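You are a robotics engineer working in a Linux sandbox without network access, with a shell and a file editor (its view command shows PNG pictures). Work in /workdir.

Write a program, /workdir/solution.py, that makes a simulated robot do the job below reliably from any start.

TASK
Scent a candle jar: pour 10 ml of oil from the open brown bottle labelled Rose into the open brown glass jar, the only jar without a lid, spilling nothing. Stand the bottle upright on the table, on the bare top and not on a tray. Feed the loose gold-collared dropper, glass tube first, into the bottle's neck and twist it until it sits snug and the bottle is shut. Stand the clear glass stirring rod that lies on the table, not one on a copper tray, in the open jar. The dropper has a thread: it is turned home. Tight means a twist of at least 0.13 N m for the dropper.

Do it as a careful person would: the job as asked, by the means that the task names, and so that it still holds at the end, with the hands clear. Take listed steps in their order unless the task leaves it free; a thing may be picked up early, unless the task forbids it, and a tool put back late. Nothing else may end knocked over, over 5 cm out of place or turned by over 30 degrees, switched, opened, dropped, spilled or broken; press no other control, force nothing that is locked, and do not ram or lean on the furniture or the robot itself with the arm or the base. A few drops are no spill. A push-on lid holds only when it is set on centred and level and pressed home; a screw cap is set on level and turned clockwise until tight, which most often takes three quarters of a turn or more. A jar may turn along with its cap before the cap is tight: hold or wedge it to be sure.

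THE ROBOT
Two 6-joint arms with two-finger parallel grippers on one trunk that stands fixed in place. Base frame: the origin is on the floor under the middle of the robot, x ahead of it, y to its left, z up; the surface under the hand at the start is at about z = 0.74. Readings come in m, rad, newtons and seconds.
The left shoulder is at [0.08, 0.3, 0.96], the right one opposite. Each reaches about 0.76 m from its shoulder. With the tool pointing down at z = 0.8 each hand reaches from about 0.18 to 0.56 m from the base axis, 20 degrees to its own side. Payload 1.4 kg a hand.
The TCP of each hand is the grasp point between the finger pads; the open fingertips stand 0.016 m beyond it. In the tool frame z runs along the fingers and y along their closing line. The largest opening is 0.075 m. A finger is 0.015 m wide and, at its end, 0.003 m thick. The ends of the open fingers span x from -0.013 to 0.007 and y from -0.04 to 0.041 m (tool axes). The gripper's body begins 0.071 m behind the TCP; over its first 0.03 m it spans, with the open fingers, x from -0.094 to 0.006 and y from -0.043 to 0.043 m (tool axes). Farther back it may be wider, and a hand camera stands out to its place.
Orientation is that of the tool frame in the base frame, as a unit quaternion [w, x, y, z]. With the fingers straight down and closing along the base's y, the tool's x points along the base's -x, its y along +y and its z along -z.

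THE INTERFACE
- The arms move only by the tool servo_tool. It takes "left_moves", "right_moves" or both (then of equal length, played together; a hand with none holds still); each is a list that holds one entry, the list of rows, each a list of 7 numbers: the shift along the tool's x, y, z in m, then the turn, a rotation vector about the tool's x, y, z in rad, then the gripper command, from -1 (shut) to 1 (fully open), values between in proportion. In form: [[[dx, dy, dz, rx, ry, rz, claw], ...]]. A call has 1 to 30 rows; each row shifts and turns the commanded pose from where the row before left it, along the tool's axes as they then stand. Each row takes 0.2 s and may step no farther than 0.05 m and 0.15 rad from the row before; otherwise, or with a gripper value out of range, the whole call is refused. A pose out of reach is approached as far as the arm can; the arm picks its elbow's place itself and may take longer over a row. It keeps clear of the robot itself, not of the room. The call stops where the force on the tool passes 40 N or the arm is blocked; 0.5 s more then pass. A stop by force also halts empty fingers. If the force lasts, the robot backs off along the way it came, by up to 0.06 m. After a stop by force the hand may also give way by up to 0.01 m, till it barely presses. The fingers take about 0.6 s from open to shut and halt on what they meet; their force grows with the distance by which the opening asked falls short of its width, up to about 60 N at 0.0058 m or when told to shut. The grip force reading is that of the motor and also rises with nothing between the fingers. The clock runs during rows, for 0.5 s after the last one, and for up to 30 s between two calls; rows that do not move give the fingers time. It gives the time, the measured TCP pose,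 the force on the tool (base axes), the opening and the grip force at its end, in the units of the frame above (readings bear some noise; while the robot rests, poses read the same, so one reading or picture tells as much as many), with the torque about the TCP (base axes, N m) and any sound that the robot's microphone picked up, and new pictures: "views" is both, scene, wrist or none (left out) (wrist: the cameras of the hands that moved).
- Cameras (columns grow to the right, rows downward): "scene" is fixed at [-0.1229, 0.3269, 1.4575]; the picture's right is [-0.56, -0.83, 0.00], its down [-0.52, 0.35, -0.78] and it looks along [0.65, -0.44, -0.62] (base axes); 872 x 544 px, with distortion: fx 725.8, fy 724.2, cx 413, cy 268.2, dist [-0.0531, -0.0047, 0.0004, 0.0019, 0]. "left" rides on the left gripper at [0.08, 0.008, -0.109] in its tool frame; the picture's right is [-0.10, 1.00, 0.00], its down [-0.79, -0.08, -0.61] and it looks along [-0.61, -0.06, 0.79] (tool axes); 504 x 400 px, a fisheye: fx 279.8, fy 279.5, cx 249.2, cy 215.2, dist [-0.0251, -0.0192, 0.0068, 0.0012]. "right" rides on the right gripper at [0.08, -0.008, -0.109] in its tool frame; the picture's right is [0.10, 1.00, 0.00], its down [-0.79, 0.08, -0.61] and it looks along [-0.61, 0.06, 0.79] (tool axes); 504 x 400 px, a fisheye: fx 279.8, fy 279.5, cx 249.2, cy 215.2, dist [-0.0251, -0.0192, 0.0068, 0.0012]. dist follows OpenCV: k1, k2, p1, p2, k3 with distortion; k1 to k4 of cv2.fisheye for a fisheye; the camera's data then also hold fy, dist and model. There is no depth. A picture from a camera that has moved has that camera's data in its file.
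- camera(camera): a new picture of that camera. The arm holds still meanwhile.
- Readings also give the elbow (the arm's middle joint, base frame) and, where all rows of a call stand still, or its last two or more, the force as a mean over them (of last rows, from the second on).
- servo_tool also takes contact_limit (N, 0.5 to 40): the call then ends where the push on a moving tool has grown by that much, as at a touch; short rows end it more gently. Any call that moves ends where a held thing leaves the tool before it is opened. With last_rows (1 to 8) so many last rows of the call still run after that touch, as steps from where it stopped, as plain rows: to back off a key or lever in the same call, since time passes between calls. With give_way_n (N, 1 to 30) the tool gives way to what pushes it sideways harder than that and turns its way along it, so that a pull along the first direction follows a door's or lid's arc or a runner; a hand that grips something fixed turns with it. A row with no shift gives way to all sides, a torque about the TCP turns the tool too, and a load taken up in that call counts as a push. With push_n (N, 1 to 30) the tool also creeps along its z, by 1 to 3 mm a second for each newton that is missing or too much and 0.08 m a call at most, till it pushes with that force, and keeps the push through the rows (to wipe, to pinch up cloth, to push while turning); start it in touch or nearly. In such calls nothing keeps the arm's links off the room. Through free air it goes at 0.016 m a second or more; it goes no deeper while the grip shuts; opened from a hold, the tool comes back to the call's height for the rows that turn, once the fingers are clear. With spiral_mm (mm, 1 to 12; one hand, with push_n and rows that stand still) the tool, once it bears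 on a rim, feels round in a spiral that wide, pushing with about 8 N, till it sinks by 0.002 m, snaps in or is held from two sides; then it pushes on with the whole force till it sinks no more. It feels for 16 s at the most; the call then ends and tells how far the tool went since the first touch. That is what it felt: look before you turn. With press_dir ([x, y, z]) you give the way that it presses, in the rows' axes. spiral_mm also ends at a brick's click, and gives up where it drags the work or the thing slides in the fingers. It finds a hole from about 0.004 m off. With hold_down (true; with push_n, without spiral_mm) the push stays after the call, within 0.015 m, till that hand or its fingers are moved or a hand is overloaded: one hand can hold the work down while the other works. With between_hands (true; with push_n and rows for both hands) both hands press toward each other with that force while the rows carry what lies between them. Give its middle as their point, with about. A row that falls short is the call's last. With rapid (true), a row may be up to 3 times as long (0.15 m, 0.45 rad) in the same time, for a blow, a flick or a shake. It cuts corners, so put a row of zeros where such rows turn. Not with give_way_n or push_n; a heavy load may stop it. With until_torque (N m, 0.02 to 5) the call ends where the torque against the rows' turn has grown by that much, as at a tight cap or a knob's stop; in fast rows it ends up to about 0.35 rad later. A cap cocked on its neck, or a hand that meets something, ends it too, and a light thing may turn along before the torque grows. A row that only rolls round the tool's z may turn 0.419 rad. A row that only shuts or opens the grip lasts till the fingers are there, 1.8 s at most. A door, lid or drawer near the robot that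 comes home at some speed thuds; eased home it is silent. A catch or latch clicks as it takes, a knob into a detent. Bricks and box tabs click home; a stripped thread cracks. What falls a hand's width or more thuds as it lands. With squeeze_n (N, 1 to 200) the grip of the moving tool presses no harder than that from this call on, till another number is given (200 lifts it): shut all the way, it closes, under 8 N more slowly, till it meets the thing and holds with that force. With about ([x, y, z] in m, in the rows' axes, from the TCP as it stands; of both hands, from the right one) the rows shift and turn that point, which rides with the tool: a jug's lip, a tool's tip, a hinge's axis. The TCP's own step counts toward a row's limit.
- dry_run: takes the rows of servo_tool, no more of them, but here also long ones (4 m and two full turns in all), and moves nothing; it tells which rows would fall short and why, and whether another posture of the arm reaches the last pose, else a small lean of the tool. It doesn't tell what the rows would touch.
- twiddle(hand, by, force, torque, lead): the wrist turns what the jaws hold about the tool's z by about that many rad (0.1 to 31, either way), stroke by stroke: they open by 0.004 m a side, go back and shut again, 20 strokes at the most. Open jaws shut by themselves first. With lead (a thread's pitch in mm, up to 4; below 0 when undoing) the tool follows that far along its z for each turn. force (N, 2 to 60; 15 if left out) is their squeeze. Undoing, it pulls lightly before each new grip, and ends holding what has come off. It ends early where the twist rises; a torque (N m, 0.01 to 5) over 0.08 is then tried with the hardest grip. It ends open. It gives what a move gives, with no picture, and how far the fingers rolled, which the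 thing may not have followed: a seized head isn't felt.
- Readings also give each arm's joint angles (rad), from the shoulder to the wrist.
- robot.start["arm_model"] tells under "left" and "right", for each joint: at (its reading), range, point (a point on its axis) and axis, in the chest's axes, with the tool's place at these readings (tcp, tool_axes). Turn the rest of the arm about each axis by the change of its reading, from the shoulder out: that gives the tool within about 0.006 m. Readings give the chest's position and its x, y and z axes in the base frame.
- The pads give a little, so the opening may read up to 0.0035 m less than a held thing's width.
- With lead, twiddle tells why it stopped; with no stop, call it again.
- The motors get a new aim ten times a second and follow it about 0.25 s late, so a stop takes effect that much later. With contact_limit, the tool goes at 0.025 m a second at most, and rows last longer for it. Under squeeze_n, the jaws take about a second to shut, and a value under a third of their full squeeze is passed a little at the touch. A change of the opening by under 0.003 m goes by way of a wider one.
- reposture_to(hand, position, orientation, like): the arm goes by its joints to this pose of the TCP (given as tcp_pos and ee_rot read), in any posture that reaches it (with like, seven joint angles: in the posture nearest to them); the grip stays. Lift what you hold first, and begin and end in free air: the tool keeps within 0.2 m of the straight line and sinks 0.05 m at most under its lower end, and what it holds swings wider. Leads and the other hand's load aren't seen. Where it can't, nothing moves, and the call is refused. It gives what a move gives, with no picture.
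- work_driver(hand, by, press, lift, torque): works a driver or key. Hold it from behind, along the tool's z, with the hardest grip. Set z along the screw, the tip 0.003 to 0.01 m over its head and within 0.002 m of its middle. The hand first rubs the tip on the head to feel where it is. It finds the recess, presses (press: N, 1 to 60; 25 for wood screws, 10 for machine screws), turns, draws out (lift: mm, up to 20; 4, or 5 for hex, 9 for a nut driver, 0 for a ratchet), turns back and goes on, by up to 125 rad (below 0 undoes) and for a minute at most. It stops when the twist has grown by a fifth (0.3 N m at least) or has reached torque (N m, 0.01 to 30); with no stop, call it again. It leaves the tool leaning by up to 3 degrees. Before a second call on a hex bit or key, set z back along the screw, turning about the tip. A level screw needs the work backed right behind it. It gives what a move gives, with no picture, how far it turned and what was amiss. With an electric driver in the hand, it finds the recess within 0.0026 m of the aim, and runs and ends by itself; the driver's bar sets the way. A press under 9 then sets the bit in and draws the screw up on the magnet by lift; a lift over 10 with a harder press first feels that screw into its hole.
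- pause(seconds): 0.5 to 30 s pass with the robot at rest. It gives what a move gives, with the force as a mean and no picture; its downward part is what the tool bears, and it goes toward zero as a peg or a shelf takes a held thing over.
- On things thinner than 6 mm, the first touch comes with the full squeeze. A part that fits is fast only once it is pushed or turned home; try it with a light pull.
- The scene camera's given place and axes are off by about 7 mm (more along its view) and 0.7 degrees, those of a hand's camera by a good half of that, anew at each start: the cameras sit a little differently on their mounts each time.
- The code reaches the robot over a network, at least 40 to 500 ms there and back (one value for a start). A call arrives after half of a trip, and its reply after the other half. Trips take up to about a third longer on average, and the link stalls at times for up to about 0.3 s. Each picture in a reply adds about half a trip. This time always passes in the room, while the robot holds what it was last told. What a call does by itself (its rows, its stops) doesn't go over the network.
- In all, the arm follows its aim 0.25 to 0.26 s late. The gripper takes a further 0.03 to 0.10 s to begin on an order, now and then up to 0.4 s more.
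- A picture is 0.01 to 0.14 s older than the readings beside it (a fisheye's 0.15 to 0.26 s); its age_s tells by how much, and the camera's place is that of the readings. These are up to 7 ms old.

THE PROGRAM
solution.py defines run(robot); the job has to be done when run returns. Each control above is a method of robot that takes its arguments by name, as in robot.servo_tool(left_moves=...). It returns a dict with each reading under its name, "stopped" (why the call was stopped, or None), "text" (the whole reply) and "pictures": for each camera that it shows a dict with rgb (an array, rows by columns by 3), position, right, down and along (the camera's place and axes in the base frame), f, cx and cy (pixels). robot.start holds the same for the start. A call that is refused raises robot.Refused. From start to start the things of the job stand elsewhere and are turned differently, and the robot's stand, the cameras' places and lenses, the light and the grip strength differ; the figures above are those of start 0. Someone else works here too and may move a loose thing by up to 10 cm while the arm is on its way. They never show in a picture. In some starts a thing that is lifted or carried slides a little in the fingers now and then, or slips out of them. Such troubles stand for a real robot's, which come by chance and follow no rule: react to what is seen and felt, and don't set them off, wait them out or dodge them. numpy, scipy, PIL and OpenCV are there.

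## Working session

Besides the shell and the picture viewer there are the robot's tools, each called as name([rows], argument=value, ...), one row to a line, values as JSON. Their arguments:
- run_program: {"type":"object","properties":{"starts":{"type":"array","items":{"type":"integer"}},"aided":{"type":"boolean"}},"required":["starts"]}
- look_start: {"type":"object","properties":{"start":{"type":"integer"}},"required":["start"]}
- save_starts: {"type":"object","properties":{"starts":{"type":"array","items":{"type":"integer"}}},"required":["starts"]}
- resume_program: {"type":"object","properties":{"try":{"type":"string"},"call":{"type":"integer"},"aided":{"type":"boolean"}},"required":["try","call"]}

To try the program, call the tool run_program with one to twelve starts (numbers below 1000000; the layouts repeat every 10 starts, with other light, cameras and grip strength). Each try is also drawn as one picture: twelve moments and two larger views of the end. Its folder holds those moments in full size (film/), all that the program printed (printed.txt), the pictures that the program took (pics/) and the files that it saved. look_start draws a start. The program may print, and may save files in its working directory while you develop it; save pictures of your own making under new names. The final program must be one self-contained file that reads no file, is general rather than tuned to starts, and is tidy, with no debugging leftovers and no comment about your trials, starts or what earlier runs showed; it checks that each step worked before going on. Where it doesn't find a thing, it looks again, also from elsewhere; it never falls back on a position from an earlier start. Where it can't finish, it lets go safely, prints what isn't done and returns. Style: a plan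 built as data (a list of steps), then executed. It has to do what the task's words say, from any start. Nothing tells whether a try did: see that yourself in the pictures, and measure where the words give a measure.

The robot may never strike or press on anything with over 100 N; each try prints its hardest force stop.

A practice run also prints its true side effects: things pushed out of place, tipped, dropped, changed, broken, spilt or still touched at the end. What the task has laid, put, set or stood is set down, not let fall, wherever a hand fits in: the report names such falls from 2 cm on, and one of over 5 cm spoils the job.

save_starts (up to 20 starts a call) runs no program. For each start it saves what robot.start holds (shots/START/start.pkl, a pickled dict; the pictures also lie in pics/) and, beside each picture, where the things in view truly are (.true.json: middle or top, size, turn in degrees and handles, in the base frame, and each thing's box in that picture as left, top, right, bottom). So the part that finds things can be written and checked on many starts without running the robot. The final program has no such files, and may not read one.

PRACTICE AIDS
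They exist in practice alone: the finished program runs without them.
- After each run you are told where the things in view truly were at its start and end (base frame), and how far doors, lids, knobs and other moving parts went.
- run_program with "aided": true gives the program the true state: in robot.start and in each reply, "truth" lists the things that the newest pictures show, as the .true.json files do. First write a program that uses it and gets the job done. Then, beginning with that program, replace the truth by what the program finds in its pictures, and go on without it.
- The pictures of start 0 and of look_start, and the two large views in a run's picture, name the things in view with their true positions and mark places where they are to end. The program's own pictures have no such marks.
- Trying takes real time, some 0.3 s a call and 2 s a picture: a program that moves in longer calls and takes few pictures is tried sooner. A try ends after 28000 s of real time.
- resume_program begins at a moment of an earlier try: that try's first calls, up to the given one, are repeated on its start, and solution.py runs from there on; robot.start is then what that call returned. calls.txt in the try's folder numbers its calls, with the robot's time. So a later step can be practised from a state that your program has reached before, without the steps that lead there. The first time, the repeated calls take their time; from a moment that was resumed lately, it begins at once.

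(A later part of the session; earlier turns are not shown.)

run_program(starts=[0,1,2,3,4,5,6,7,8,9], aided=true)

```text
start 0: the program ran to its end; ended at 658 s after 348 calls; force stops 0; side effects: none; picture: runs/022_start0/film.png
truly, at the start (base frame, m): dropper bottle middle [0.465, 0.13, 0.787], turned -90.0 degrees; candle jar middle [0.548, 0.095, 0.785], turned -50.0 degrees; white table top [0.53, 0.0, 0.74], turned -90.0 degrees; glass stirring rod middle [0.32, -0.029, 0.744], turned -119.0 degrees; scent wheel chart middle [0.468, 0.358, 0.74], its own corners [[0.531, 0.421, 0.74], [0.405, 0.421, 0.74], [0.405, 0.295, 0.74], [0.531, 0.295, 0.74]], 100% lying open; scent wheel chart middle [0.475, -0.367, 0.74], its own corners [[0.413, -0.303, 0.74], [0.411, -0.429, 0.741], [0.537, -0.431, 0.74], [0.539, -0.305, 0.74]], 100% lying open; fragrance sheet middle [0.539, -0.231, 0.74], its own corners [[0.645, -0.287, 0.74], [0.644, -0.173, 0.74], [0.432, -0.175, 0.74], [0.433, -0.289, 0.74]], 100% lying open; pen middle [0.545, -0.448, 0.744], turned -4.0 degrees; fragrance sheet middle [0.51, 0.489, 0.74], its own corners [[0.617, 0.434, 0.74], [0.615, 0.548, 0.74], [0.403, 0.545, 0.74], [0.405, 0.431, 0.741]], 100% lying open; pen middle [0.553, -0.484, 0.744], turned 1.0 degrees; dropper middle [0.354, 0.06, 0.751], turned -90.0 degrees; copper tray middle [0.533, 0.095, 0.747], turned -89.0 degrees; instruction card middle [0.54, -0.09, 0.74], turned -91.0 degrees; pen middle [0.561, -0.52, 0.744], turned 6.0 degrees; wooden wick holder middle [0.529, 0.051, 0.743], turned 1.0 degrees; round-headed scent strip middle [0.595, 0.078, 0.751], turned 43.0 degrees
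truly, at the end (base frame, m): candle jar middle [0.548, 0.095, 0.785], turned -50.0 degrees; white table top [0.53, 0.0, 0.74], turned -90.0 degrees; glass stirring rod middle [0.566, 0.088, 0.807], turned 158.0 degrees; scent wheel chart middle [0.468, 0.358, 0.74], its own corners [[0.531, 0.421, 0.74], [0.405, 0.421, 0.74], [0.405, 0.295, 0.74], [0.531, 0.295, 0.74]], 100% lying open; scent wheel chart middle [0.475, -0.367, 0.74], its own corners [[0.413, -0.303, 0.74], [0.411, -0.429, 0.741], [0.537, -0.431, 0.74], [0.539, -0.305, 0.74]], 100% lying open; fragrance sheet middle [0.51, 0.489, 0.74], its own corners [[0.617, 0.434, 0.74], [0.615, 0.548, 0.74], [0.403, 0.545, 0.74], [0.405, 0.431, 0.741]], 100% lying open; pen middle [0.545, -0.448, 0.744], turned -4.0 degrees; pen middle [0.553, -0.484, 0.744], turned 1.0 degrees; pen middle [0.561, -0.52, 0.744], turned 6.0 degrees; fragrance sheet middle [0.539, -0.231, 0.74], its own corners [[0.645, -0.287, 0.74], [0.644, -0.173, 0.74], [0.432, -0.175, 0.74], [0.433, -0.289, 0.74]], 100% lying open; instruction card middle [0.525, 0.625, 0.74], turned -88.0 degrees; kitchen scale tare button middle [0.474, -0.715, 0.759], slid to -0.0 (shut 0.0, open 0.002); kitchen scale middle [0.56, -0.66, 0.749], turned -90.0 degrees; ink pad middle [0.679, -0.387, 0.745], turned -90.0 degrees; rubber stamp middle [0.69, -0.48, 0.779], turned -90.0 degrees; copper tray middle [0.533, 0.095, 0.747], turned -89.0 degrees
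truly, parts that move: ink pad's lid turns from 0 (shut) to 180 (open) degrees: 180 at the start, 180 to 180 on the way, 180 at the end; power button slides from 0 (shut) to 1 (open) mm: -0 at the start, -0 to -0 on the way, -0 at the end; unit button slides from 0 (shut) to 1 (open) mm: -0 at the start, -0 to -0 on the way, -0 at the end; hold button slides from 0 (shut) to 1 (open) mm: -0 at the start, -0 to -0 on the way, -0 at the end; kitchen scale tare button slides from 0 (shut) to 2 (open) mm: -0 at the start, -0 to -0 on the way, -0 at the end
The job is done.

start 1: the program ran to its end; ended at 1282 s after 634 calls; force stops 0; side effects: none; picture: runs/022_start1/film.png
truly, at the start (base frame, m): dropper bottle middle [0.466, 0.192, 0.787], turned -90.0 degrees; candle jar middle [0.548, 0.195, 0.785], turned -50.0 degrees; white table top [0.53, 0.1, 0.74], turned -90.0 degrees; glass stirring rod middle [0.379, -0.063, 0.744], turned -123.0 degrees; scent wheel chart middle [0.475, -0.267, 0.74], its own corners [[0.413, -0.203, 0.74], [0.411, -0.329, 0.741], [0.537, -0.331, 0.74], [0.539, -0.205, 0.74]], 100% lying open; dropper middle [0.354, 0.16, 0.751], turned -90.0 degrees; pen middle [0.545, -0.348, 0.744], turned -4.0 degrees; copper tray middle [0.533, 0.195, 0.747], turned -89.0 degrees; pen middle [0.553, -0.384, 0.744], turned 1.0 degrees; scent wheel chart middle [0.468, 0.458, 0.74], its own corners [[0.531, 0.521, 0.74], [0.405, 0.521, 0.74], [0.405, 0.395, 0.74], [0.531, 0.395, 0.74]], 100% lying open; unit button middle [0.447, 0.106, 0.758], slid to -0.0 (shut 0.0, open 0.001); power button middle [0.437, 0.101, 0.758], slid to -0.0 (shut 0.0, open 0.001); pen middle [0.561, -0.42, 0.744], turned 6.0 degrees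; wooden wick holder middle [0.529, 0.151, 0.743], turned 1.0 degrees; hold button middle [0.447, 0.096, 0.758], slid to -0.0 (shut 0.0, open 0.001); probe thermometer middle [0.532, 0.104, 0.749], turned 2.0 degrees
truly, at the end (base frame, m): dropper bottle middle [0.373, 0.255, 0.785], turned -111.0 degrees; candle jar middle [0.548, 0.195, 0.785], turned -50.0 degrees; white table top [0.53, 0.1, 0.74], turned -90.0 degrees; glass stirring rod middle [0.276, 0.13, 0.744], turned 152.0 degrees; dropper middle [0.373, 0.255, 0.801], turned 140.0 degrees; scent wheel chart middle [0.468, 0.458, 0.74], its own corners [[0.531, 0.521, 0.74], [0.405, 0.521, 0.74], [0.405, 0.395, 0.74], [0.531, 0.395, 0.74]], 100% lying open; scent wheel chart middle [0.475, -0.267, 0.74], its own corners [[0.413, -0.203, 0.74], [0.411, -0.329, 0.741], [0.537, -0.331, 0.74], [0.539, -0.205, 0.74]], 100% lying open; pen middle [0.553, -0.384, 0.744], turned 1.0 degrees; pen middle [0.545, -0.348, 0.744], turned -4.0 degrees; pen middle [0.561, -0.42, 0.744], turned 6.0 degrees; fragrance sheet middle [0.51, 0.589, 0.74], its own corners [[0.617, 0.534, 0.74], [0.615, 0.648, 0.74], [0.403, 0.645, 0.74], [0.405, 0.531, 0.741]], 100% lying open; kitchen scale middle [0.56, -0.56, 0.749], turned -90.0 degrees; copper tray middle [0.533, 0.195, 0.747], turned -89.0 degrees; unit button middle [0.447, 0.106, 0.758], slid to -0.0 (shut 0.0, open 0.001); power button middle [0.437, 0.101, 0.758], slid to -0.0 (shut 0.0, open 0.001); hold button middle [0.447, 0.096, 0.758], slid to -0.0 (shut 0.0, open 0.001)
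truly, parts that move: unit button slides from 0 (shut) to 1 (open) mm: -0 at the start, -0 to -0 on the way, -0 at the end; power button slides from 0 (shut) to 1 (open) mm: -0 at the start, -0 to -0 on the way, -0 at the end; hold button slides from 0 (shut) to 1 (open) mm: -0 at the start, -0 to -0 on the way, -0 at the end
While trying to stand the rod in the jar: there is no place to watch from.
While trying to stand the rod in the jar: the jar cannot be found.
While trying to stand the rod in the jar: the jar cannot be found.
While trying to stand the rod in the jar: the jar cannot be found.
While trying to stand the rod in the jar: the jar cannot be found.
While trying to stand the rod in the jar: the jar cannot be found.
Not done: stand the rod in the jar; clear the hands.

start 2: the program ran to its end; ended at 1104 s after 609 calls; force stops 0; side effects: something was spilt; picture: runs/022_start2/film.png
truly, at the start (base frame, m): dropper bottle middle [0.515, 0.23, 0.787], turned -90.0 degrees; candle jar middle [0.598, 0.195, 0.785], turned -50.0 degrees; white table top [0.58, 0.1, 0.74], turned -90.0 degrees; glass stirring rod middle [0.372, -0.031, 0.744], turned -111.0 degrees; dropper middle [0.404, 0.16, 0.751], turned -90.0 degrees; scent wheel chart middle [0.525, -0.267, 0.74], its own corners [[0.463, -0.203, 0.74], [0.461, -0.329, 0.741], [0.587, -0.331, 0.74], [0.589, -0.205, 0.74]], 100% lying open; pen middle [0.595, -0.348, 0.744], turned -4.0 degrees; scent wheel chart middle [0.518, 0.458, 0.74], its own corners [[0.581, 0.521, 0.74], [0.455, 0.521, 0.74], [0.455, 0.395, 0.74], [0.581, 0.395, 0.74]], 100% lying open; unit button middle [0.497, 0.106, 0.758], slid to -0.0 (shut 0.0, open 0.001); power button middle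 [0.487, 0.101, 0.758], slid to -0.0 (shut 0.0, open 0.001); copper tray middle [0.583, 0.195, 0.747], turned -89.0 degrees; pen middle [0.603, -0.384, 0.744], turned 1.0 degrees; hold button middle [0.497, 0.096, 0.758], slid to -0.0 (shut 0.0, open 0.001); probe thermometer middle [0.582, 0.104, 0.749], turned 2.0 degrees; wooden wick holder middle [0.579, 0.151, 0.743], turned 1.0 degrees; pen middle [0.611, -0.42, 0.744], turned 6.0 degrees
truly, at the end (base frame, m): dropper bottle middle [0.329, 0.254, 0.785], turned -101.0 degrees; candle jar middle [0.598, 0.195, 0.785], turned -50.0 degrees; white table top [0.58, 0.1, 0.74], turned -90.0 degrees; glass stirring rod middle [0.273, 0.149, 0.744], turned 152.0 degrees; dropper middle [0.329, 0.254, 0.801], turned 141.0 degrees; scent wheel chart middle [0.518, 0.458, 0.74], its own corners [[0.581, 0.521, 0.74], [0.455, 0.521, 0.74], [0.455, 0.395, 0.74], [0.581, 0.395, 0.74]], 100% lying open; kitchen scale tare button middle [0.524, -0.615, 0.759], slid to -0.0 (shut 0.0, open 0.002); scent wheel chart middle [0.525, -0.267, 0.74], its own corners [[0.463, -0.203, 0.74], [0.461, -0.329, 0.741], [0.587, -0.331, 0.74], [0.589, -0.205, 0.74]], 100% lying open; pen middle [0.603, -0.384, 0.744], turned 1.0 degrees; fragrance sheet middle [0.56, 0.589, 0.74], its own corners [[0.667, 0.534, 0.74], [0.665, 0.648, 0.74], [0.453, 0.645, 0.74], [0.455, 0.531, 0.741]], 100% lying open; pen middle [0.595, -0.348, 0.744], turned -4.0 degrees; kitchen scale middle [0.61, -0.56, 0.749], turned -90.0 degrees; copper tray middle [0.583, 0.195, 0.747], turned -89.0 degrees; power button middle [0.487, 0.101, 0.758], slid to -0.0 (shut 0.0, open 0.001); unit button middle [0.497, 0.106, 0.758], slid to -0.0 (shut 0.0, open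 0.001); hold button middle [0.497, 0.096, 0.758], slid to -0.0 (shut 0.0, open 0.001)
truly, parts that move: unit button slides from 0 (shut) to 1 (open) mm: -0 at the start, -0 to -0 on the way, -0 at the end; power button slides from 0 (shut) to 1 (open) mm: -0 at the start, -0 to -0 on the way, -0 at the end; hold button slides from 0 (shut) to 1 (open) mm: -0 at the start, -0 to -0 on the way, -0 at the end; kitchen scale tare button slides from 0 (shut) to 2 (open) mm: -0 at the start, -0 to -0 on the way, -0 at the end
While trying to feed the dropper into the bottle and twist it tight: the dropper is not where it was.
While trying to stand the rod in the jar: there is no place to watch from.
While trying to stand the rod in the jar: a move was stopped: it fell short.
While trying to stand the rod in the jar: the jar cannot be found.
While trying to stand the rod in the jar: the jar cannot be found.
While trying to stand the rod in the jar: the jar cannot be found.
While trying to stand the rod in the jar: the jar cannot be found.
Not done: stand the rod in the jar; clear the hands.

start 3: the program ran to its end; ended at 699 s after 372 calls; force stops 0; side effects: none; picture: runs/022_start3/film.png
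truly, at the start (base frame, m): dropper bottle middle [0.518, 0.032, 0.787], turned -64.0 degrees; candle jar middle [0.598, 0.045, 0.785], turned -50.0 degrees; white table top [0.58, -0.05, 0.74], turned -90.0 degrees; glass stirring rod middle [0.402, -0.117, 0.744], turned 79.0 degrees; scent wheel chart middle [0.518, 0.308, 0.74], its own corners [[0.581, 0.371, 0.74], [0.455, 0.371, 0.74], [0.455, 0.245, 0.74], [0.581, 0.245, 0.74]], 100% lying open; scent wheel chart middle [0.525, -0.417, 0.74], its own corners [[0.463, -0.353, 0.74], [0.461, -0.479, 0.741], [0.587, -0.481, 0.74], [0.589, -0.355, 0.74]], 100% lying open; fragrance sheet middle [0.589, -0.281, 0.74], its own corners [[0.695, -0.337, 0.74], [0.694, -0.223, 0.74], [0.482, -0.225, 0.74], [0.483, -0.339, 0.74]], 100% lying open; fragrance sheet middle [0.56, 0.439, 0.74], its own corners [[0.667, 0.384, 0.74], [0.665, 0.498, 0.74], [0.453, 0.495, 0.74], [0.455, 0.381, 0.741]], 100% lying open; instruction card middle [0.59, -0.14, 0.74], turned -91.0 degrees; hold button middle [0.497, -0.054, 0.758], slid to -0.0 (shut 0.0, open 0.001); power button middle [0.487, -0.049, 0.758], slid to -0.0 (shut 0.0, open 0.001); unit button middle [0.497, -0.044, 0.758], slid to -0.0 (shut 0.0, open 0.001); pen middle [0.595, -0.498, 0.744], turned -4.0 degrees; probe thermometer middle [0.582, -0.046, 0.749], turned 2.0 degrees; dropper middle [0.404, 0.01, 0.751], turned -90.0 degrees; pen middle [0.603, -0.534, 0.744], turned 1.0 degrees
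truly, at the end (base frame, m): dropper bottle middle [0.366, 0.183, 0.785], turned -110.0 degrees; candle jar middle [0.598, 0.045, 0.785], turned -50.0 degrees; white table top [0.58, -0.05, 0.74], turned -90.0 degrees; glass stirring rod middle [0.616, 0.057, 0.809], turned -150.0 degrees; dropper middle [0.366, 0.183, 0.801], turned 134.0 degrees; scent wheel chart middle [0.525, -0.417, 0.74], its own corners [[0.463, -0.353, 0.74], [0.461, -0.479, 0.741], [0.587, -0.481, 0.74], [0.589, -0.355, 0.74]], 100% lying open; scent wheel chart middle [0.518, 0.308, 0.74], its own corners [[0.581, 0.371, 0.74], [0.455, 0.371, 0.74], [0.455, 0.245, 0.74], [0.581, 0.245, 0.74]], 100% lying open; fragrance sheet middle [0.56, 0.439, 0.74], its own corners [[0.667, 0.384, 0.74], [0.665, 0.498, 0.74], [0.453, 0.495, 0.74], [0.455, 0.381, 0.741]], 100% lying open; pen middle [0.595, -0.498, 0.744], turned -4.0 degrees; pen middle [0.603, -0.534, 0.744], turned 1.0 degrees; fragrance sheet middle [0.589, -0.281, 0.74], its own corners [[0.695, -0.337, 0.74], [0.694, -0.223, 0.74], [0.482, -0.225, 0.74], [0.483, -0.339, 0.74]], 100% lying open; pen middle [0.611, -0.57, 0.744], turned 6.0 degrees; kitchen scale tare button middle [0.524, -0.765, 0.759], slid to -0.0 (shut 0.0, open 0.002)
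truly, parts that move: hold button slides from 0 (shut) to 1 (open) mm: -0 at the start, -0 to -0 on the way, -0 at the end; power button slides from 0 (shut) to 1 (open) mm: -0 at the start, -0 to -0 on the way, -0 at the end; unit button slides from 0 (shut) to 1 (open) mm: -0 at the start, -0 to -0 on the way, -0 at the end; kitchen scale tare button slides from 0 (shut) to 2 (open) mm: -0 at the start, -0 to -0 on the way, -0 at the end
While trying to feed the dropper into the bottle and twist it tight: the collar does not go over the bottle's neck.
While trying to stand the rod in the jar: the jar is not where it was.
The job is done.

start 4: the program ran to its end; ended at 729 s after 387 calls; force stops 1, the hardest at 40 N; side effects: probe was pushed out of place; notes was pushed out of place; picture: runs/022_start4/film.png
truly, at the start (base frame, m): dropper bottle middle [0.465, 0.13, 0.787], turned -90.0 degrees; candle jar middle [0.548, 0.095, 0.785], turned -50.0 degrees; white table top [0.53, 0.0, 0.74], turned -90.0 degrees; glass stirring rod middle [0.374, -0.172, 0.744], turned -115.0 degrees; scent wheel chart middle [0.468, 0.358, 0.74], its own corners [[0.531, 0.421, 0.74], [0.405, 0.421, 0.74], [0.405, 0.295, 0.74], [0.531, 0.295, 0.74]], 100% lying open; scent wheel chart middle [0.475, -0.367, 0.74], its own corners [[0.413, -0.303, 0.74], [0.411, -0.429, 0.741], [0.537, -0.431, 0.74], [0.539, -0.305, 0.74]], 100% lying open; fragrance sheet middle [0.539, -0.231, 0.74], its own corners [[0.645, -0.287, 0.74], [0.644, -0.173, 0.74], [0.432, -0.175, 0.74], [0.433, -0.289, 0.74]], 100% lying open; pen middle [0.545, -0.448, 0.744], turned -4.0 degrees; fragrance sheet middle [0.51, 0.489, 0.74], its own corners [[0.617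, 0.434, 0.74], [0.615, 0.548, 0.74], [0.403, 0.545, 0.74], [0.405, 0.431, 0.741]], 100% lying open; pen middle [0.553, -0.484, 0.744], turned 1.0 degrees; dropper middle [0.354, 0.06, 0.751], turned -90.0 degrees; copper tray middle [0.533, 0.095, 0.747], turned -89.0 degrees; instruction card middle [0.54, -0.09, 0.74], turned -91.0 degrees; pen middle [0.561, -0.52, 0.744], turned 6.0 degrees; wooden wick holder middle [0.529, 0.051, 0.743], turned 1.0 degrees; hold button middle [0.447, -0.004, 0.758], slid to -0.0 (shut 0.0, open 0.001)
truly, at the end (base frame, m): dropper bottle middle [0.389, 0.215, 0.785], turned -109.0 degrees; candle jar middle [0.55, 0.12, 0.785], turned -62.0 degrees; white table top [0.53, 0.0, 0.74], turned -90.0 degrees; glass stirring rod middle [0.566, 0.131, 0.807], turned -137.0 degrees; dropper middle [0.389, 0.215, 0.801], turned 121.0 degrees; scent wheel chart middle [0.478, -0.375, 0.741], its own corners [[0.423, -0.305, 0.74], [0.409, -0.431, 0.741], [0.534, -0.445, 0.74], [0.548, -0.319, 0.741]], 100% lying open; scent wheel chart middle [0.468, 0.358, 0.74], its own corners [[0.531, 0.421, 0.74], [0.405, 0.421, 0.74], [0.405, 0.295, 0.74], [0.531, 0.295, 0.74]], 100% lying open; fragrance sheet middle [0.51, 0.489, 0.74], its own corners [[0.617, 0.434, 0.74], [0.615, 0.548, 0.74], [0.403, 0.545, 0.74], [0.405, 0.431, 0.741]], 100% lying open; pen middle [0.545, -0.448, 0.744], turned -4.0 degrees; pen middle [0.553, -0.484, 0.744], turned 1.0 degrees; pen middle [0.561, -0.52, 0.744], turned 6.0 degrees; fragrance sheet middle [0.559, -0.28, 0.74], its own corners [[0.673, -0.319, 0.74], [0.655, -0.207, 0.74], [0.445, -0.241, 0.74], [0.464, -0.353, 0.74]], 100% lying open; instruction card middle [0.525, 0.625, 0.74], turned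 -88.0 degrees; kitchen scale tare button middle [0.474, -0.715, 0.759], slid to -0.0 (shut 0.0, open 0.002); kitchen scale middle [0.56, -0.66, 0.749], turned -90.0 degrees; power button middle [0.412, 0.066, 0.758], slid to -0.0 (shut 0.0, open 0.001)
truly, parts that move: hold button slides from 0 (shut) to 1 (open) mm: -0 at the start, -0 to -0 on the way, -0 at the end; ink pad's lid turns from 0 (shut) to 180 (open) degrees: 180 at the start, 180 to 180 on the way, 180 at the end; unit button slides from 0 (shut) to 1 (open) mm: -0 at the start, -0 to -0 on the way, -0 at the end; power button slides from 0 (shut) to 1 (open) mm: -0 at the start, -0 to -0 on the way, -0 at the end; kitchen scale tare button slides from 0 (shut) to 2 (open) mm: -0 at the start, -0 to -0 on the way, -0 at the end
While trying to feed the dropper into the bottle and twist it tight: the collar does not go over the bottle's neck.
While trying to feed the dropper into the bottle and twist it tight: a move was stopped: stopped in row 26 (right hand): the force on the tool passed its limit at 40 N (the readings are from after the stop); the commanded pose is now the measured one.
The job is done.

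start 5: the program ran to its end; ended at 787 s after 428 calls; force stops 0; side effects: none; picture: runs/022_start5/film.png
truly, at the start (base frame, m): dropper bottle middle [0.467, 0.117, 0.787], turned 78.0 degrees; candle jar middle [0.548, 0.095, 0.785], turned -50.0 degrees; white table top [0.53, 0.0, 0.74], turned -90.0 degrees; glass stirring rod middle [0.307, -0.096, 0.744], turned 90.0 degrees; scent wheel chart middle [0.468, 0.358, 0.74], its own corners [[0.531, 0.421, 0.74], [0.405, 0.421, 0.74], [0.405, 0.295, 0.74], [0.531, 0.295, 0.74]], 100% lying open; scent wheel chart middle [0.475, -0.367, 0.74], its own corners [[0.413, -0.303, 0.74], [0.411, -0.429, 0.741], [0.537, -0.431, 0.74], [0.539, -0.305, 0.74]], 100% lying open; fragrance sheet middle [0.539, -0.231, 0.74], its own corners [[0.645, -0.287, 0.74], [0.644, -0.173, 0.74], [0.432, -0.175, 0.74], [0.433, -0.289, 0.74]], 100% lying open; pen middle [0.545, -0.448, 0.744], turned -4.0 degrees; fragrance sheet middle [0.51, 0.489, 0.74], its own corners [[0.617, 0.434, 0.74], [0.615, 0.548, 0.74], [0.403, 0.545, 0.74], [0.405, 0.431, 0.741]], 100% lying open; pen middle [0.553, -0.484, 0.744], turned 1.0 degrees; dropper middle [0.354, 0.06, 0.751], turned -90.0 degrees; copper tray middle [0.533, 0.095, 0.747], turned -89.0 degrees; instruction card middle [0.54, -0.09, 0.74], turned -91.0 degrees; pen middle [0.561, -0.52, 0.744], turned 6.0 degrees; wooden wick holder middle [0.529, 0.051, 0.743], turned 1.0 degrees; ink pad middle [0.679, -0.387, 0.745], turned -90.0 degrees
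truly, at the end (base frame, m): dropper bottle middle [0.395, 0.221, 0.785], turned 71.0 degrees; candle jar middle [0.548, 0.095, 0.785], turned -50.0 degrees; white table top [0.53, 0.0, 0.74], turned -90.0 degrees; glass stirring rod middle [0.563, 0.107, 0.807], turned 43.0 degrees; dropper middle [0.395, 0.221, 0.801], turned -175.0 degrees; scent wheel chart middle [0.475, -0.367, 0.74], its own corners [[0.413, -0.303, 0.74], [0.411, -0.429, 0.741], [0.537, -0.431, 0.74], [0.539, -0.305, 0.74]], 100% lying open; scent wheel chart middle [0.468, 0.358, 0.74], its own corners [[0.531, 0.421, 0.74], [0.405, 0.421, 0.74], [0.405, 0.295, 0.74], [0.531, 0.295, 0.74]], 100% lying open; fragrance sheet middle [0.51, 0.489, 0.74], its own corners [[0.617, 0.434, 0.74], [0.615, 0.548, 0.74], [0.403, 0.545, 0.74], [0.405, 0.431, 0.741]], 100% lying open; pen middle [0.545, -0.448, 0.744], turned -4.0 degrees; pen middle [0.553, -0.484, 0.744], turned 1.0 degrees; pen middle [0.561, -0.52, 0.744], turned 6.0 degrees; fragrance sheet middle [0.539, -0.231, 0.74], its own corners [[0.645, -0.287, 0.74], [0.644, -0.173, 0.74], [0.432, -0.175, 0.74], [0.433, -0.289, 0.74]], 100% lying open; instruction card middle [0.525, 0.625, 0.74], turned -88.0 degrees; kitchen scale tare button middle [0.474, -0.715, 0.759], slid to -0.0 (shut 0.0, open 0.002); kitchen scale middle [0.56, -0.66, 0.749], turned -90.0 degrees; ink pad middle [0.679, -0.387, 0.745], turned -90.0 degrees
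truly, parts that move: ink pad's lid turns from 0 (shut) to 180 (open) degrees: 180 at the start, 180 to 180 on the way, 180 at the end; hold button slides from 0 (shut) to 1 (open) mm: -0 at the start, -0 to -0 on the way, -0 at the end; unit button slides from 0 (shut) to 1 (open) mm: -0 at the start, -0 to -0 on the way, -0 at the end; power button slides from 0 (shut) to 1 (open) mm: -0 at the start, -0 to -0 on the way, -0 at the end; kitchen scale tare button slides from 0 (shut) to 2 (open) mm: -0 at the start, -0 to -0 on the way, -0 at the end
While trying to feed the dropper into the bottle and twist it tight: the collar does not go over the bottle's neck.
While trying to stand the rod in the jar: the rod is not where it was.
The job is done.

start 6: the program ran to its end; ended at 789 s after 448 calls; force stops 0; side effects: none; picture: runs/022_start6/film.png
truly, at the start (base frame, m): dropper bottle middle [0.465, 0.13, 0.787], turned -90.0 degrees; candle jar middle [0.548, 0.095, 0.785], turned -50.0 degrees; white table top [0.53, 0.0, 0.74], turned -90.0 degrees; glass stirring rod middle [0.271, -0.198, 0.744], turned 156.0 degrees; scent wheel chart middle [0.468, 0.358, 0.74], its own corners [[0.531, 0.421, 0.74], [0.405, 0.421, 0.74], [0.405, 0.295, 0.74], [0.531, 0.295, 0.74]], 100% lying open; scent wheel chart middle [0.475, -0.367, 0.74], its own corners [[0.413, -0.303, 0.74], [0.411, -0.429, 0.741], [0.537, -0.431, 0.74], [0.539, -0.305, 0.74]], 100% lying open; fragrance sheet middle [0.539, -0.231, 0.74], its own corners [[0.645, -0.287, 0.74], [0.644, -0.173, 0.74], [0.432, -0.175, 0.74], [0.433, -0.289, 0.74]], 100% lying open; pen middle [0.545, -0.448, 0.744], turned -4.0 degrees; fragrance sheet middle [0.51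, 0.489, 0.74], its own corners [[0.617, 0.434, 0.74], [0.615, 0.548, 0.74], [0.403, 0.545, 0.74], [0.405, 0.431, 0.741]], 100% lying open; pen middle [0.553, -0.484, 0.744], turned 1.0 degrees; dropper middle [0.354, 0.06, 0.751], turned -90.0 degrees; copper tray middle [0.533, 0.095, 0.747], turned -89.0 degrees; instruction card middle [0.54, -0.09, 0.74], turned -91.0 degrees; pen middle [0.561, -0.52, 0.744], turned 6.0 degrees; wooden wick holder middle [0.529, 0.051, 0.743], turned 1.0 degrees; unit button middle [0.447, 0.006, 0.758], slid to -0.0 (shut 0.0, open 0.001)
truly, at the end (base frame, m): dropper bottle middle [0.387, 0.236, 0.785], turned -92.0 degrees; candle jar middle [0.548, 0.095, 0.785], turned -50.0 degrees; white table top [0.53, 0.0, 0.74], turned -90.0 degrees; glass stirring rod middle [0.231, -0.142, 0.744], turned 154.0 degrees; dropper middle [0.387, 0.236, 0.801], turned 179.0 degrees; scent wheel chart middle [0.468, 0.358, 0.74], its own corners [[0.531, 0.421, 0.74], [0.405, 0.421, 0.74], [0.405, 0.295, 0.74], [0.531, 0.295, 0.74]], 100% lying open; scent wheel chart middle [0.475, -0.367, 0.74], its own corners [[0.413, -0.303, 0.74], [0.411, -0.429, 0.741], [0.537, -0.431, 0.74], [0.539, -0.305, 0.74]], 100% lying open; fragrance sheet middle [0.51, 0.489, 0.74], its own corners [[0.617, 0.434, 0.74], [0.615, 0.548, 0.74], [0.403, 0.545, 0.74], [0.405, 0.431, 0.741]], 100% lying open; pen middle [0.545, -0.448, 0.744], turned -4.0 degrees; pen middle [0.553, -0.484, 0.744], turned 1.0 degrees; pen middle [0.561, -0.52, 0.744], turned 6.0 degrees; instruction card middle [0.525, 0.625, 0.74], turned -88.0 degrees; fragrance sheet middle [0.539, -0.231, 0.74], its own corners [[0.645, -0.287, 0.74], [0.644, -0.173, 0.74], [0.432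, -0.175, 0.74], [0.433, -0.289, 0.74]], 100% lying open; kitchen scale tare button middle [0.474, -0.715, 0.759], slid to -0.0 (shut 0.0, open 0.002); kitchen scale middle [0.56, -0.66, 0.749], turned -90.0 degrees; probe thermometer middle [0.521, 0.736, 0.749], turned -1.0 degrees
truly, parts that move: unit button slides from 0 (shut) to 1 (open) mm: -0 at the start, -0 to -0 on the way, -0 at the end; ink pad's lid turns from 0 (shut) to 180 (open) degrees: 180 at the start, 180 to 180 on the way, 180 at the end; power button slides from 0 (shut) to 1 (open) mm: -0 at the start, -0 to -0 on the way, -0 at the end; hold button slides from 0 (shut) to 1 (open) mm: -0 at the start, -0 to -0 on the way, -0 at the end; kitchen scale tare button slides from 0 (shut) to 2 (open) mm: -0 at the start, -0 to -0 on the way, -0 at the end
While trying to stand the rod in the jar: the rod is not where it was.
While trying to stand the rod in the jar: the fingers have missed the rod.
While trying to stand the rod in the jar: the fingers have missed the rod.
While trying to stand the rod in the jar: the fingers have missed the rod.
While trying to stand the rod in the jar: the fingers have missed the rod.
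While trying to stand the rod in the jar: the fingers have missed the rod.
Not done: stand the rod in the jar; clear the hands.

start 7: the program ran to its end; ended at 749 s after 369 calls; force stops 1, the hardest at 40 N; side effects: none; picture: runs/022_start7/film.png
truly, at the start (base frame, m): dropper bottle middle [0.466, 0.103, 0.787], turned -71.0 degrees; candle jar middle [0.548, 0.095, 0.785], turned -50.0 degrees; white table top [0.53, 0.0, 0.74], turned -90.0 degrees; glass stirring rod middle [0.354, -0.055, 0.744], turned -58.0 degrees; scent wheel chart middle [0.468, 0.358, 0.74], its own corners [[0.531, 0.421, 0.74], [0.405, 0.421, 0.74], [0.405, 0.295, 0.74], [0.531, 0.295, 0.74]], 100% lying open; scent wheel chart middle [0.475, -0.367, 0.74], its own corners [[0.413, -0.303, 0.74], [0.411, -0.429, 0.741], [0.537, -0.431, 0.74], [0.539, -0.305, 0.74]], 100% lying open; fragrance sheet middle [0.539, -0.231, 0.74], its own corners [[0.645, -0.287, 0.74], [0.644, -0.173, 0.74], [0.432, -0.175, 0.74], [0.433, -0.289, 0.74]], 100% lying open; pen middle [0.545, -0.448, 0.744], turned -4.0 degrees; fragrance sheet middle [0.51, 0.489, 0.74], its own corners [[0.617, 0.434, 0.74], [0.615, 0.548, 0.74], [0.403, 0.545, 0.74], [0.405, 0.431, 0.741]], 100% lying open; pen middle [0.553, -0.484, 0.744], turned 1.0 degrees; dropper middle [0.354, 0.06, 0.751], turned -90.0 degrees; copper tray middle [0.533, 0.095, 0.747], turned -89.0 degrees; instruction card middle [0.54, -0.09, 0.74], turned -91.0 degrees; pen middle [0.561, -0.52, 0.744], turned 6.0 degrees; wooden wick holder middle [0.529, 0.051, 0.743], turned 1.0 degrees; unit button middle [0.447, 0.006, 0.758], slid to -0.0 (shut 0.0, open 0.001)
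truly, at the end (base frame, m): dropper bottle middle [0.374, 0.239, 0.785], turned -97.0 degrees; candle jar middle [0.548, 0.095, 0.785], turned -50.0 degrees; white table top [0.53, 0.0, 0.74], turned -90.0 degrees; glass stirring rod middle [0.563, 0.108, 0.807], turned -143.0 degrees; dropper middle [0.374, 0.239, 0.801], turned -178.0 degrees; scent wheel chart middle [0.468, 0.358, 0.74], its own corners [[0.531, 0.421, 0.74], [0.405, 0.421, 0.74], [0.405, 0.295, 0.74], [0.531, 0.295, 0.74]], 100% lying open; scent wheel chart middle [0.475, -0.367, 0.74], its own corners [[0.413, -0.303, 0.74], [0.411, -0.429, 0.741], [0.537, -0.431, 0.74], [0.539, -0.305, 0.74]], 100% lying open; fragrance sheet middle [0.51, 0.489, 0.74], its own corners [[0.617, 0.434, 0.74], [0.615, 0.548, 0.74], [0.403, 0.545, 0.74], [0.405, 0.431, 0.741]], 100% lying open; pen middle [0.545, -0.448, 0.744], turned -4.0 degrees; pen middle [0.553, -0.484, 0.744], turned 1.0 degrees; pen middle [0.561, -0.52, 0.744], turned 6.0 degrees; instruction card middle [0.525, 0.625, 0.74], turned -88.0 degrees; fragrance sheet middle [0.539, -0.231, 0.74], its own corners [[0.645, -0.287, 0.74], [0.644, -0.173, 0.74], [0.432, -0.175, 0.74], [0.433, -0.289, 0.74]], 100% lying open; kitchen scale tare button middle [0.474, -0.715, 0.759], slid to -0.0 (shut 0.0, open 0.002); kitchen scale middle [0.56, -0.66, 0.749], turned -90.0 degrees; probe thermometer middle [0.521, 0.736, 0.749], turned -1.0 degrees
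truly, parts that move: unit button slides from 0 (shut) to 1 (open) mm: -0 at the start, -0 to -0 on the way, -0 at the end; ink pad's lid turns from 0 (shut) to 180 (open) degrees: 180 at the start, 180 to 180 on the way, 180 at the end; hold button slides from 0 (shut) to 1 (open) mm: -0 at the start, -0 to -0 on the way, -0 at the end; power button slides from 0 (shut) to 1 (open) mm: -0 at the start, -0 to -0 on the way, -0 at the end; kitchen scale tare button slides from 0 (shut) to 2 (open) mm: -0 at the start, -0 to -0 on the way, -0 at the end
While trying to feed the dropper into the bottle and twist it tight: the collar does not go over the bottle's neck.
While trying to feed the dropper into the bottle and twist it tight: a move was stopped: stopped in row 24 (right hand): the force on the tool passed its limit at 40 N (the readings are from after the stop); the commanded pose is now the measured one.
The job is done.

start 8: the program ran to its end; ended at 715 s after 343 calls; force stops 0; side effects: none; picture: runs/022_start8/film.png
truly, at the start (base frame, m): dropper bottle middle [0.47, 0.07, 0.787], turned -20.0 degrees; candle jar middle [0.548, 0.045, 0.785], turned -50.0 degrees; white table top [0.53, -0.05, 0.74], turned -90.0 degrees; glass stirring rod middle [0.321, -0.087, 0.744], turned -99.0 degrees; scent wheel chart middle [0.468, 0.308, 0.74], its own corners [[0.531, 0.371, 0.74], [0.405, 0.371, 0.74], [0.405, 0.245, 0.74], [0.531, 0.245, 0.74]], 100% lying open; scent wheel chart middle [0.475, -0.417, 0.74], its own corners [[0.413, -0.353, 0.74], [0.411, -0.479, 0.741], [0.537, -0.481, 0.74], [0.539, -0.355, 0.74]], 100% lying open; fragrance sheet middle [0.539, -0.281, 0.74], its own corners [[0.645, -0.337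, 0.74], [0.644, -0.223, 0.74], [0.432, -0.225, 0.74], [0.433, -0.339, 0.74]], 100% lying open; fragrance sheet middle [0.51, 0.439, 0.74], its own corners [[0.617, 0.384, 0.74], [0.615, 0.498, 0.74], [0.403, 0.495, 0.74], [0.405, 0.381, 0.741]], 100% lying open; instruction card middle [0.54, -0.14, 0.74], turned -91.0 degrees; pen middle [0.545, -0.498, 0.744], turned -4.0 degrees; power button middle [0.437, -0.049, 0.758], slid to -0.0 (shut 0.0, open 0.001); unit button middle [0.447, -0.044, 0.758], slid to -0.0 (shut 0.0, open 0.001); probe thermometer middle [0.532, -0.046, 0.749], turned 2.0 degrees; pen middle [0.553, -0.534, 0.744], turned 1.0 degrees; copper tray middle [0.533, 0.045, 0.747], turned -89.0 degrees; dropper middle [0.354, 0.01, 0.751], turned -90.0 degrees
truly, at the end (base frame, m): dropper bottle middle [0.349, 0.118, 0.785], turned -42.0 degrees; candle jar middle [0.548, 0.045, 0.785], turned -50.0 degrees; white table top [0.53, -0.05, 0.74], turned -90.0 degrees; glass stirring rod middle [0.564, 0.055, 0.807], turned -144.0 degrees; scent wheel chart middle [0.475, -0.417, 0.74], its own corners [[0.413, -0.353, 0.74], [0.411, -0.479, 0.741], [0.537, -0.481, 0.74], [0.539, -0.355, 0.74]], 100% lying open; scent wheel chart middle [0.468, 0.308, 0.74], its own corners [[0.531, 0.371, 0.74], [0.405, 0.371, 0.74], [0.405, 0.245, 0.74], [0.531, 0.245, 0.74]], 100% lying open; fragrance sheet middle [0.51, 0.439, 0.74], its own corners [[0.617, 0.384, 0.74], [0.615, 0.498, 0.74], [0.403, 0.495, 0.74], [0.405, 0.381, 0.741]], 100% lying open; pen middle [0.545, -0.498, 0.744], turned -4.0 degrees; dropper middle [0.349, 0.118, 0.801], turned 140.0 degrees; pen middle [0.553, -0.534, 0.744], turned 1.0 degrees; instruction card middle [0.525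, 0.575, 0.74], turned -88.0 degrees; fragrance sheet middle [0.539, -0.281, 0.74], its own corners [[0.645, -0.337, 0.74], [0.644, -0.223, 0.74], [0.432, -0.225, 0.74], [0.433, -0.339, 0.74]], 100% lying open; pen middle [0.561, -0.57, 0.744], turned 6.0 degrees; instruction card middle [0.54, -0.14, 0.74], turned -91.0 degrees; ink pad middle [0.679, -0.437, 0.745], turned -90.0 degrees; kitchen scale tare button middle [0.474, -0.765, 0.759], slid to -0.0 (shut 0.0, open 0.002)
truly, parts that move: power button slides from 0 (shut) to 1 (open) mm: -0 at the start, -0 to -0 on the way, -0 at the end; unit button slides from 0 (shut) to 1 (open) mm: -0 at the start, -0 to -0 on the way, -0 at the end; hold button slides from 0 (shut) to 1 (open) mm: -0 at the start, -0 to -0 on the way, -0 at the end; kitchen scale tare button slides from 0 (shut) to 2 (open) mm: -0 at the start, -0 to -0 on the way, -0 at the end
The job is done.

start 9: the program ran to its end; ended at 768 s after 355 calls; force stops 0; side effects: none; picture: runs/022_start9/film.png
truly, at the start (base frame, m): dropper bottle middle [0.465, 0.13, 0.787], turned -90.0 degrees; candle jar middle [0.548, 0.095, 0.785], turned -50.0 degrees; white table top [0.53, 0.0, 0.74], turned -90.0 degrees; glass stirring rod middle [0.328, -0.023, 0.744], turned 149.0 degrees; scent wheel chart middle [0.468, 0.358, 0.74], its own corners [[0.531, 0.421, 0.74], [0.405, 0.421, 0.74], [0.405, 0.295, 0.74], [0.531, 0.295, 0.74]], 100% lying open; scent wheel chart middle [0.475, -0.367, 0.74], its own corners [[0.413, -0.303, 0.74], [0.411, -0.429, 0.741], [0.537, -0.431, 0.74], [0.539, -0.305, 0.74]], 100% lying open; fragrance sheet middle [0.539, -0.231, 0.74], its own corners [[0.645, -0.287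, 0.74], [0.644, -0.173, 0.74], [0.432, -0.175, 0.74], [0.433, -0.289, 0.74]], 100% lying open; pen middle [0.545, -0.448, 0.744], turned -4.0 degrees; fragrance sheet middle [0.51, 0.489, 0.74], its own corners [[0.617, 0.434, 0.74], [0.615, 0.548, 0.74], [0.403, 0.545, 0.74], [0.405, 0.431, 0.741]], 100% lying open; pen middle [0.553, -0.484, 0.744], turned 1.0 degrees; dropper middle [0.354, 0.06, 0.751], turned -90.0 degrees; copper tray middle [0.533, 0.095, 0.747], turned -89.0 degrees; instruction card middle [0.54, -0.09, 0.74], turned -91.0 degrees; pen middle [0.561, -0.52, 0.744], turned 6.0 degrees; wooden wick holder middle [0.529, 0.051, 0.743], turned 1.0 degrees; hold button middle [0.447, -0.004, 0.758], slid to -0.0 (shut 0.0, open 0.001)
truly, at the end (base frame, m): dropper bottle middle [0.374, 0.238, 0.785], turned -93.0 degrees; candle jar middle [0.548, 0.095, 0.785], turned -50.0 degrees; white table top [0.53, 0.0, 0.74], turned -90.0 degrees; glass stirring rod middle [0.563, 0.108, 0.807], turned -142.0 degrees; dropper middle [0.374, 0.238, 0.801], turned -177.0 degrees; scent wheel chart middle [0.468, 0.358, 0.74], its own corners [[0.531, 0.421, 0.74], [0.405, 0.421, 0.74], [0.405, 0.295, 0.74], [0.531, 0.295, 0.74]], 100% lying open; scent wheel chart middle [0.475, -0.367, 0.74], its own corners [[0.413, -0.303, 0.74], [0.411, -0.429, 0.741], [0.537, -0.431, 0.74], [0.539, -0.305, 0.74]], 100% lying open; fragrance sheet middle [0.51, 0.489, 0.74], its own corners [[0.617, 0.434, 0.74], [0.615, 0.548, 0.74], [0.403, 0.545, 0.74], [0.405, 0.431, 0.741]], 100% lying open; pen middle [0.545, -0.448, 0.744], turned -4.0 degrees; pen middle [0.553, -0.484, 0.744], turned 1.0 degrees; pen middle [0.561, -0.52, 0.744], turned 6.0 degrees;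 fragrance sheet middle [0.539, -0.231, 0.74], its own corners [[0.645, -0.287, 0.74], [0.644, -0.173, 0.74], [0.432, -0.175, 0.74], [0.433, -0.289, 0.74]], 100% lying open; instruction card middle [0.525, 0.625, 0.74], turned -88.0 degrees; kitchen scale tare button middle [0.474, -0.715, 0.759], slid to -0.0 (shut 0.0, open 0.002); kitchen scale middle [0.56, -0.66, 0.749], turned -90.0 degrees; ink pad middle [0.679, -0.387, 0.745], turned -90.0 degrees
truly, parts that move: hold button slides from 0 (shut) to 1 (open) mm: -0 at the start, -0 to -0 on the way, -0 at the end; ink pad's lid turns from 0 (shut) to 180 (open) degrees: 180 at the start, 180 to 180 on the way, 180 at the end; unit button slides from 0 (shut) to 1 (open) mm: -0 at the start, -0 to -0 on the way, -0 at the end; power button slides from 0 (shut) to 1 (open) mm: -0 at the start, -0 to -0 on the way, -0 at the end; kitchen scale tare button slides from 0 (shut) to 2 (open) mm: -0 at the start, -0 to -0 on the way, -0 at the end
While trying to feed the dropper into the bottle and twist it tight: the collar does not go over the bottle's neck.
The job is done.
```

```bash
cd /workdir/runs; grep -v guess 022_start4/log.txt | cut -c1-190 | sed -n '28,120p'
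```

```text
[96/9] level 20.8 0.06964
[96/9] confirm jar [-0.216  0.156  0.04 ] 0.8561
[96/9] poured 9.046 of 20.1
[99/10] regard bottle 0.8583 [ 0.153  0.864 -0.556] [-0.158  0.205  0.221]
[104/10] tilt 93.81 94.03
[109/11] regard bottle 0.874 [-0.063 -0.872  0.794] [ 0.244 -0.232 -0.34 ]
[109/11] level 18.4 0.06396
[109/11] confirm jar [0.042 0.204 0.007] 0.8676
[109/11] poured 10.42 of 20.1
[109/11] CHECKPOINT pour
[109/11] choose stand the bottle on bare table 0.7162 ([0.37 0.22 0.74] -1.126)
[113/12] regard bottle 0.9127 [-0.363 -0.402  0.524] [ 0.257  0.151 -0.354]
[125/13] confirm bottle [-0.102  0.487  0.946] 0.8667
[125/13] CHECKPOINT stand_bottle
[125/13] CHECKPOINT stand_bottle
[132/15] locate dropper [[-0.999  0.009 -0.032] [ 0.309  0.063  0.749]] 0.8878
[132/15] choose grasp the dropper 1 (right -1 0)
[135/16] confirm dropper [-0.519  0.235 -0.218] 0.891
[142/17] confirm dropper [ 0.686  0.427 -0.164] 0.8481
[143/17] picked dropper 0.0202 [1.6 0.  7.5] [1.498 0.828 0.086]
[144/17] choose lay the dropper down 1 [[ 0.826 -0.564 -0.   ] [ 0.34   0.11   0.75 ]]
[162/19] locate dropper [[ 0.841 -0.541 -0.011] [ 0.342  0.111  0.749]] 0.8237
[162/19] choose grasp the dropper 0.8638 (right 1 0.3491)
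[165/20] confirm dropper [ 1.8  2.1 -0.1] 0.8077
[172/21] confirm dropper [ 0.3   -0.052 -0.044] 0.859
[173/21] picked dropper 0.0194 [0.4 0.  9.2] [ 0.161 -0.069  0.67 ]
[180/23] confirm bottle [-0.554 -0.007  0.323] 0.8056
[180/23] regard dropper 0.7091 [ 1.8  0.4 -0.9] [-3.4 -0.5  7.6]
[180/23] tip [ -4.4 -14.6 110.8] TRUE [  0.  -6. 181.] 10 134 B 0 -96
[190/25] confirm bottle [-0.006 -0.178 -0.064] 0.8071
[190/25] regard dropper 0.7556 [-0.58  -0.275 -1.297] [ 0.1   -0.07  -0.272]
[190/25] tip [-0.  -0.7 96.1] TRUE [  0.   0. 167.] 1 135 B 0 -96
[207/25] CHECKPOINT feed
[214/25] CHECKPOINT steady_bottle
[216/26] collar 0.1015 [ 0.7  4.1 -0.9] TRUE [  0.   0. 101.] 1 135 B 0 -96
[220/26]    note ['the right tool went since the first touch: [-0.0002, -0.0001, -0.0012]']
[222/27] collar None [-0.558 -0.018  0.154] TRUE [-1.  0. 86.] 2 135 B 2 -97
[222/27] TROUBLE the collar does not go over the bottle's neck
[237/29] locate jar [[-0.    -0.     1.   ] [ 0.524  0.097  0.742]] 0.7922
[237/29] locate bottle [[0.001 0.    1.   ] [0.369 0.22  0.741]] 0.7445
[237/29] collar 0.086 [ 0.294 -0.244 -0.566] TRUE [ 0.  0. 85.] 0 135 B 0 -97
[237/29] collar 0.085 [-0.205  0.008  0.275] TRUE [ 0.  0. 85.] 0 135 B 0 -97
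[238/29] CHECKPOINT stand_bottle
[238/29] CHECKPOINT feed
[243/29] CHECKPOINT steady_bottle
[244/29]    stopped stopped in row 26 (right hand): the force on the tool passed its limit at 40 N (the readings are from after the stop); the commanded pose is now the m
[244/29]    note ['stops so far: 1, the hardest at 40 N', 'stopped in row 26 (right hand): the force on the tool passed its limit at 40 N (the readings are from after the stop); the commande
[244/29] TROUBLE a move was stopped: stopped in row 26 (right hand): the force on the tool passed its limit at 40 N (the readings are from after the stop); the commanded pose is now the meas
[245/29]    note ['stops so far: 1, the hardest at 40 N']
[246/29]    note ['stops so far: 1, the hardest at 40 N']
[247/29]    note ['stops so far: 1, the hardest at 40 N']
[248/29]    note ['stops so far: 1, the hardest at 40 N']
[249/29]    note ['stops so far: 1, the hardest at 40 N']
[250/29]    note ['stops so far: 1, the hardest at 40 N']
[251/29]    note ['stops so far: 1, the hardest at 40 N']
[252/29]    note ['stops so far: 1, the hardest at 40 N']
[253/29]    note ['stops so far: 1, the hardest at 40 N']
[255/30]    note ['stops so far: 1, the hardest at 40 N']
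[256/30]    note ['stops so far: 1, the hardest at 40 N']
[257/31] locate jar [[-0.     0.     1.   ] [ 0.526  0.123  0.742]] 0.7919
[257/31] locate bottle [[-0.    -0.     1.   ] [ 0.368  0.22   0.742]] 0.726
[257/31] collar 0.0865 [ 0.79  -0.762 -1.304] TRUE [ 0.  0. 85.] 0 135 B 0 -97
[257/31] collar 0.0855 [-0.059  0.122 -0.003] TRUE [ 0.  0. 85.] 0 135 B 0 -97
[258/31]    note ['stops so far: 1, the hardest at 40 N']
[258/31] CHECKPOINT stand_bottle
[258/31] CHECKPOINT feed
[259/31]    note ['stops so far: 1, the hardest at 40 N']
[260/31]    note ['stops so far: 1, the hardest at 40 N']
[261/31]    note ['stops so far: 1, the hardest at 40 N']
[262/31]    note ['stops so far: 1, the hardest at 40 N']
[263/31]    note ['stops so far: 1, the hardest at 40 N']
[263/31] CHECKPOINT steady_bottle
[264/31]    note ['stops so far: 1, the hardest at 40 N']
[265/31]    note ['stops so far: 1, the hardest at 40 N']
[266/32] collar 0.0815 [0.348 0.066 1.257] TRUE [ 0.  0. 86.] 1 134 B 1 -98
[266/32] CHECKPOINT seat
[267/32]    note ['stops so far: 1, the hardest at 40 N']
[268/32]    note ['stops so far: 1, the hardest at 40 N']
[269/32]    note ['stops so far: 1, the hardest at 40 N']
[270/32]    note ['stops so far: 1, the hardest at 40 N']
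[271/32]    note ['stops so far: 1, the hardest at 40 N']
[272/32]    note ['stops so far: 1, the hardest at 40 N']
[273/32]    note ['stops so far: 1, the hardest at 40 N']
[274/32]    note ['stops so far: 1, the hardest at 40 N']
[275/32]    note ['stops so far: 1, the hardest at 40 N']
[276/32]    note ['stops so far: 1, the hardest at 40 N']
[277/32]    note ['stops so far: 1, the hardest at 40 N']
[278/32]    note ['stops so far: 1, the hardest at 40 N']
[279/32]    note ['stops so far: 1, the hardest at 40 N']
[280/32]    note ['stops so far: 1, the hardest at 40 N']
[281/32]    note ['stops so far: 1, the hardest at 40 N']
[282/32]    note ['stops so far: 1, the hardest at 40 N']
[283/32]    note ['stops so far: 1, the hardest at 40 N']
```

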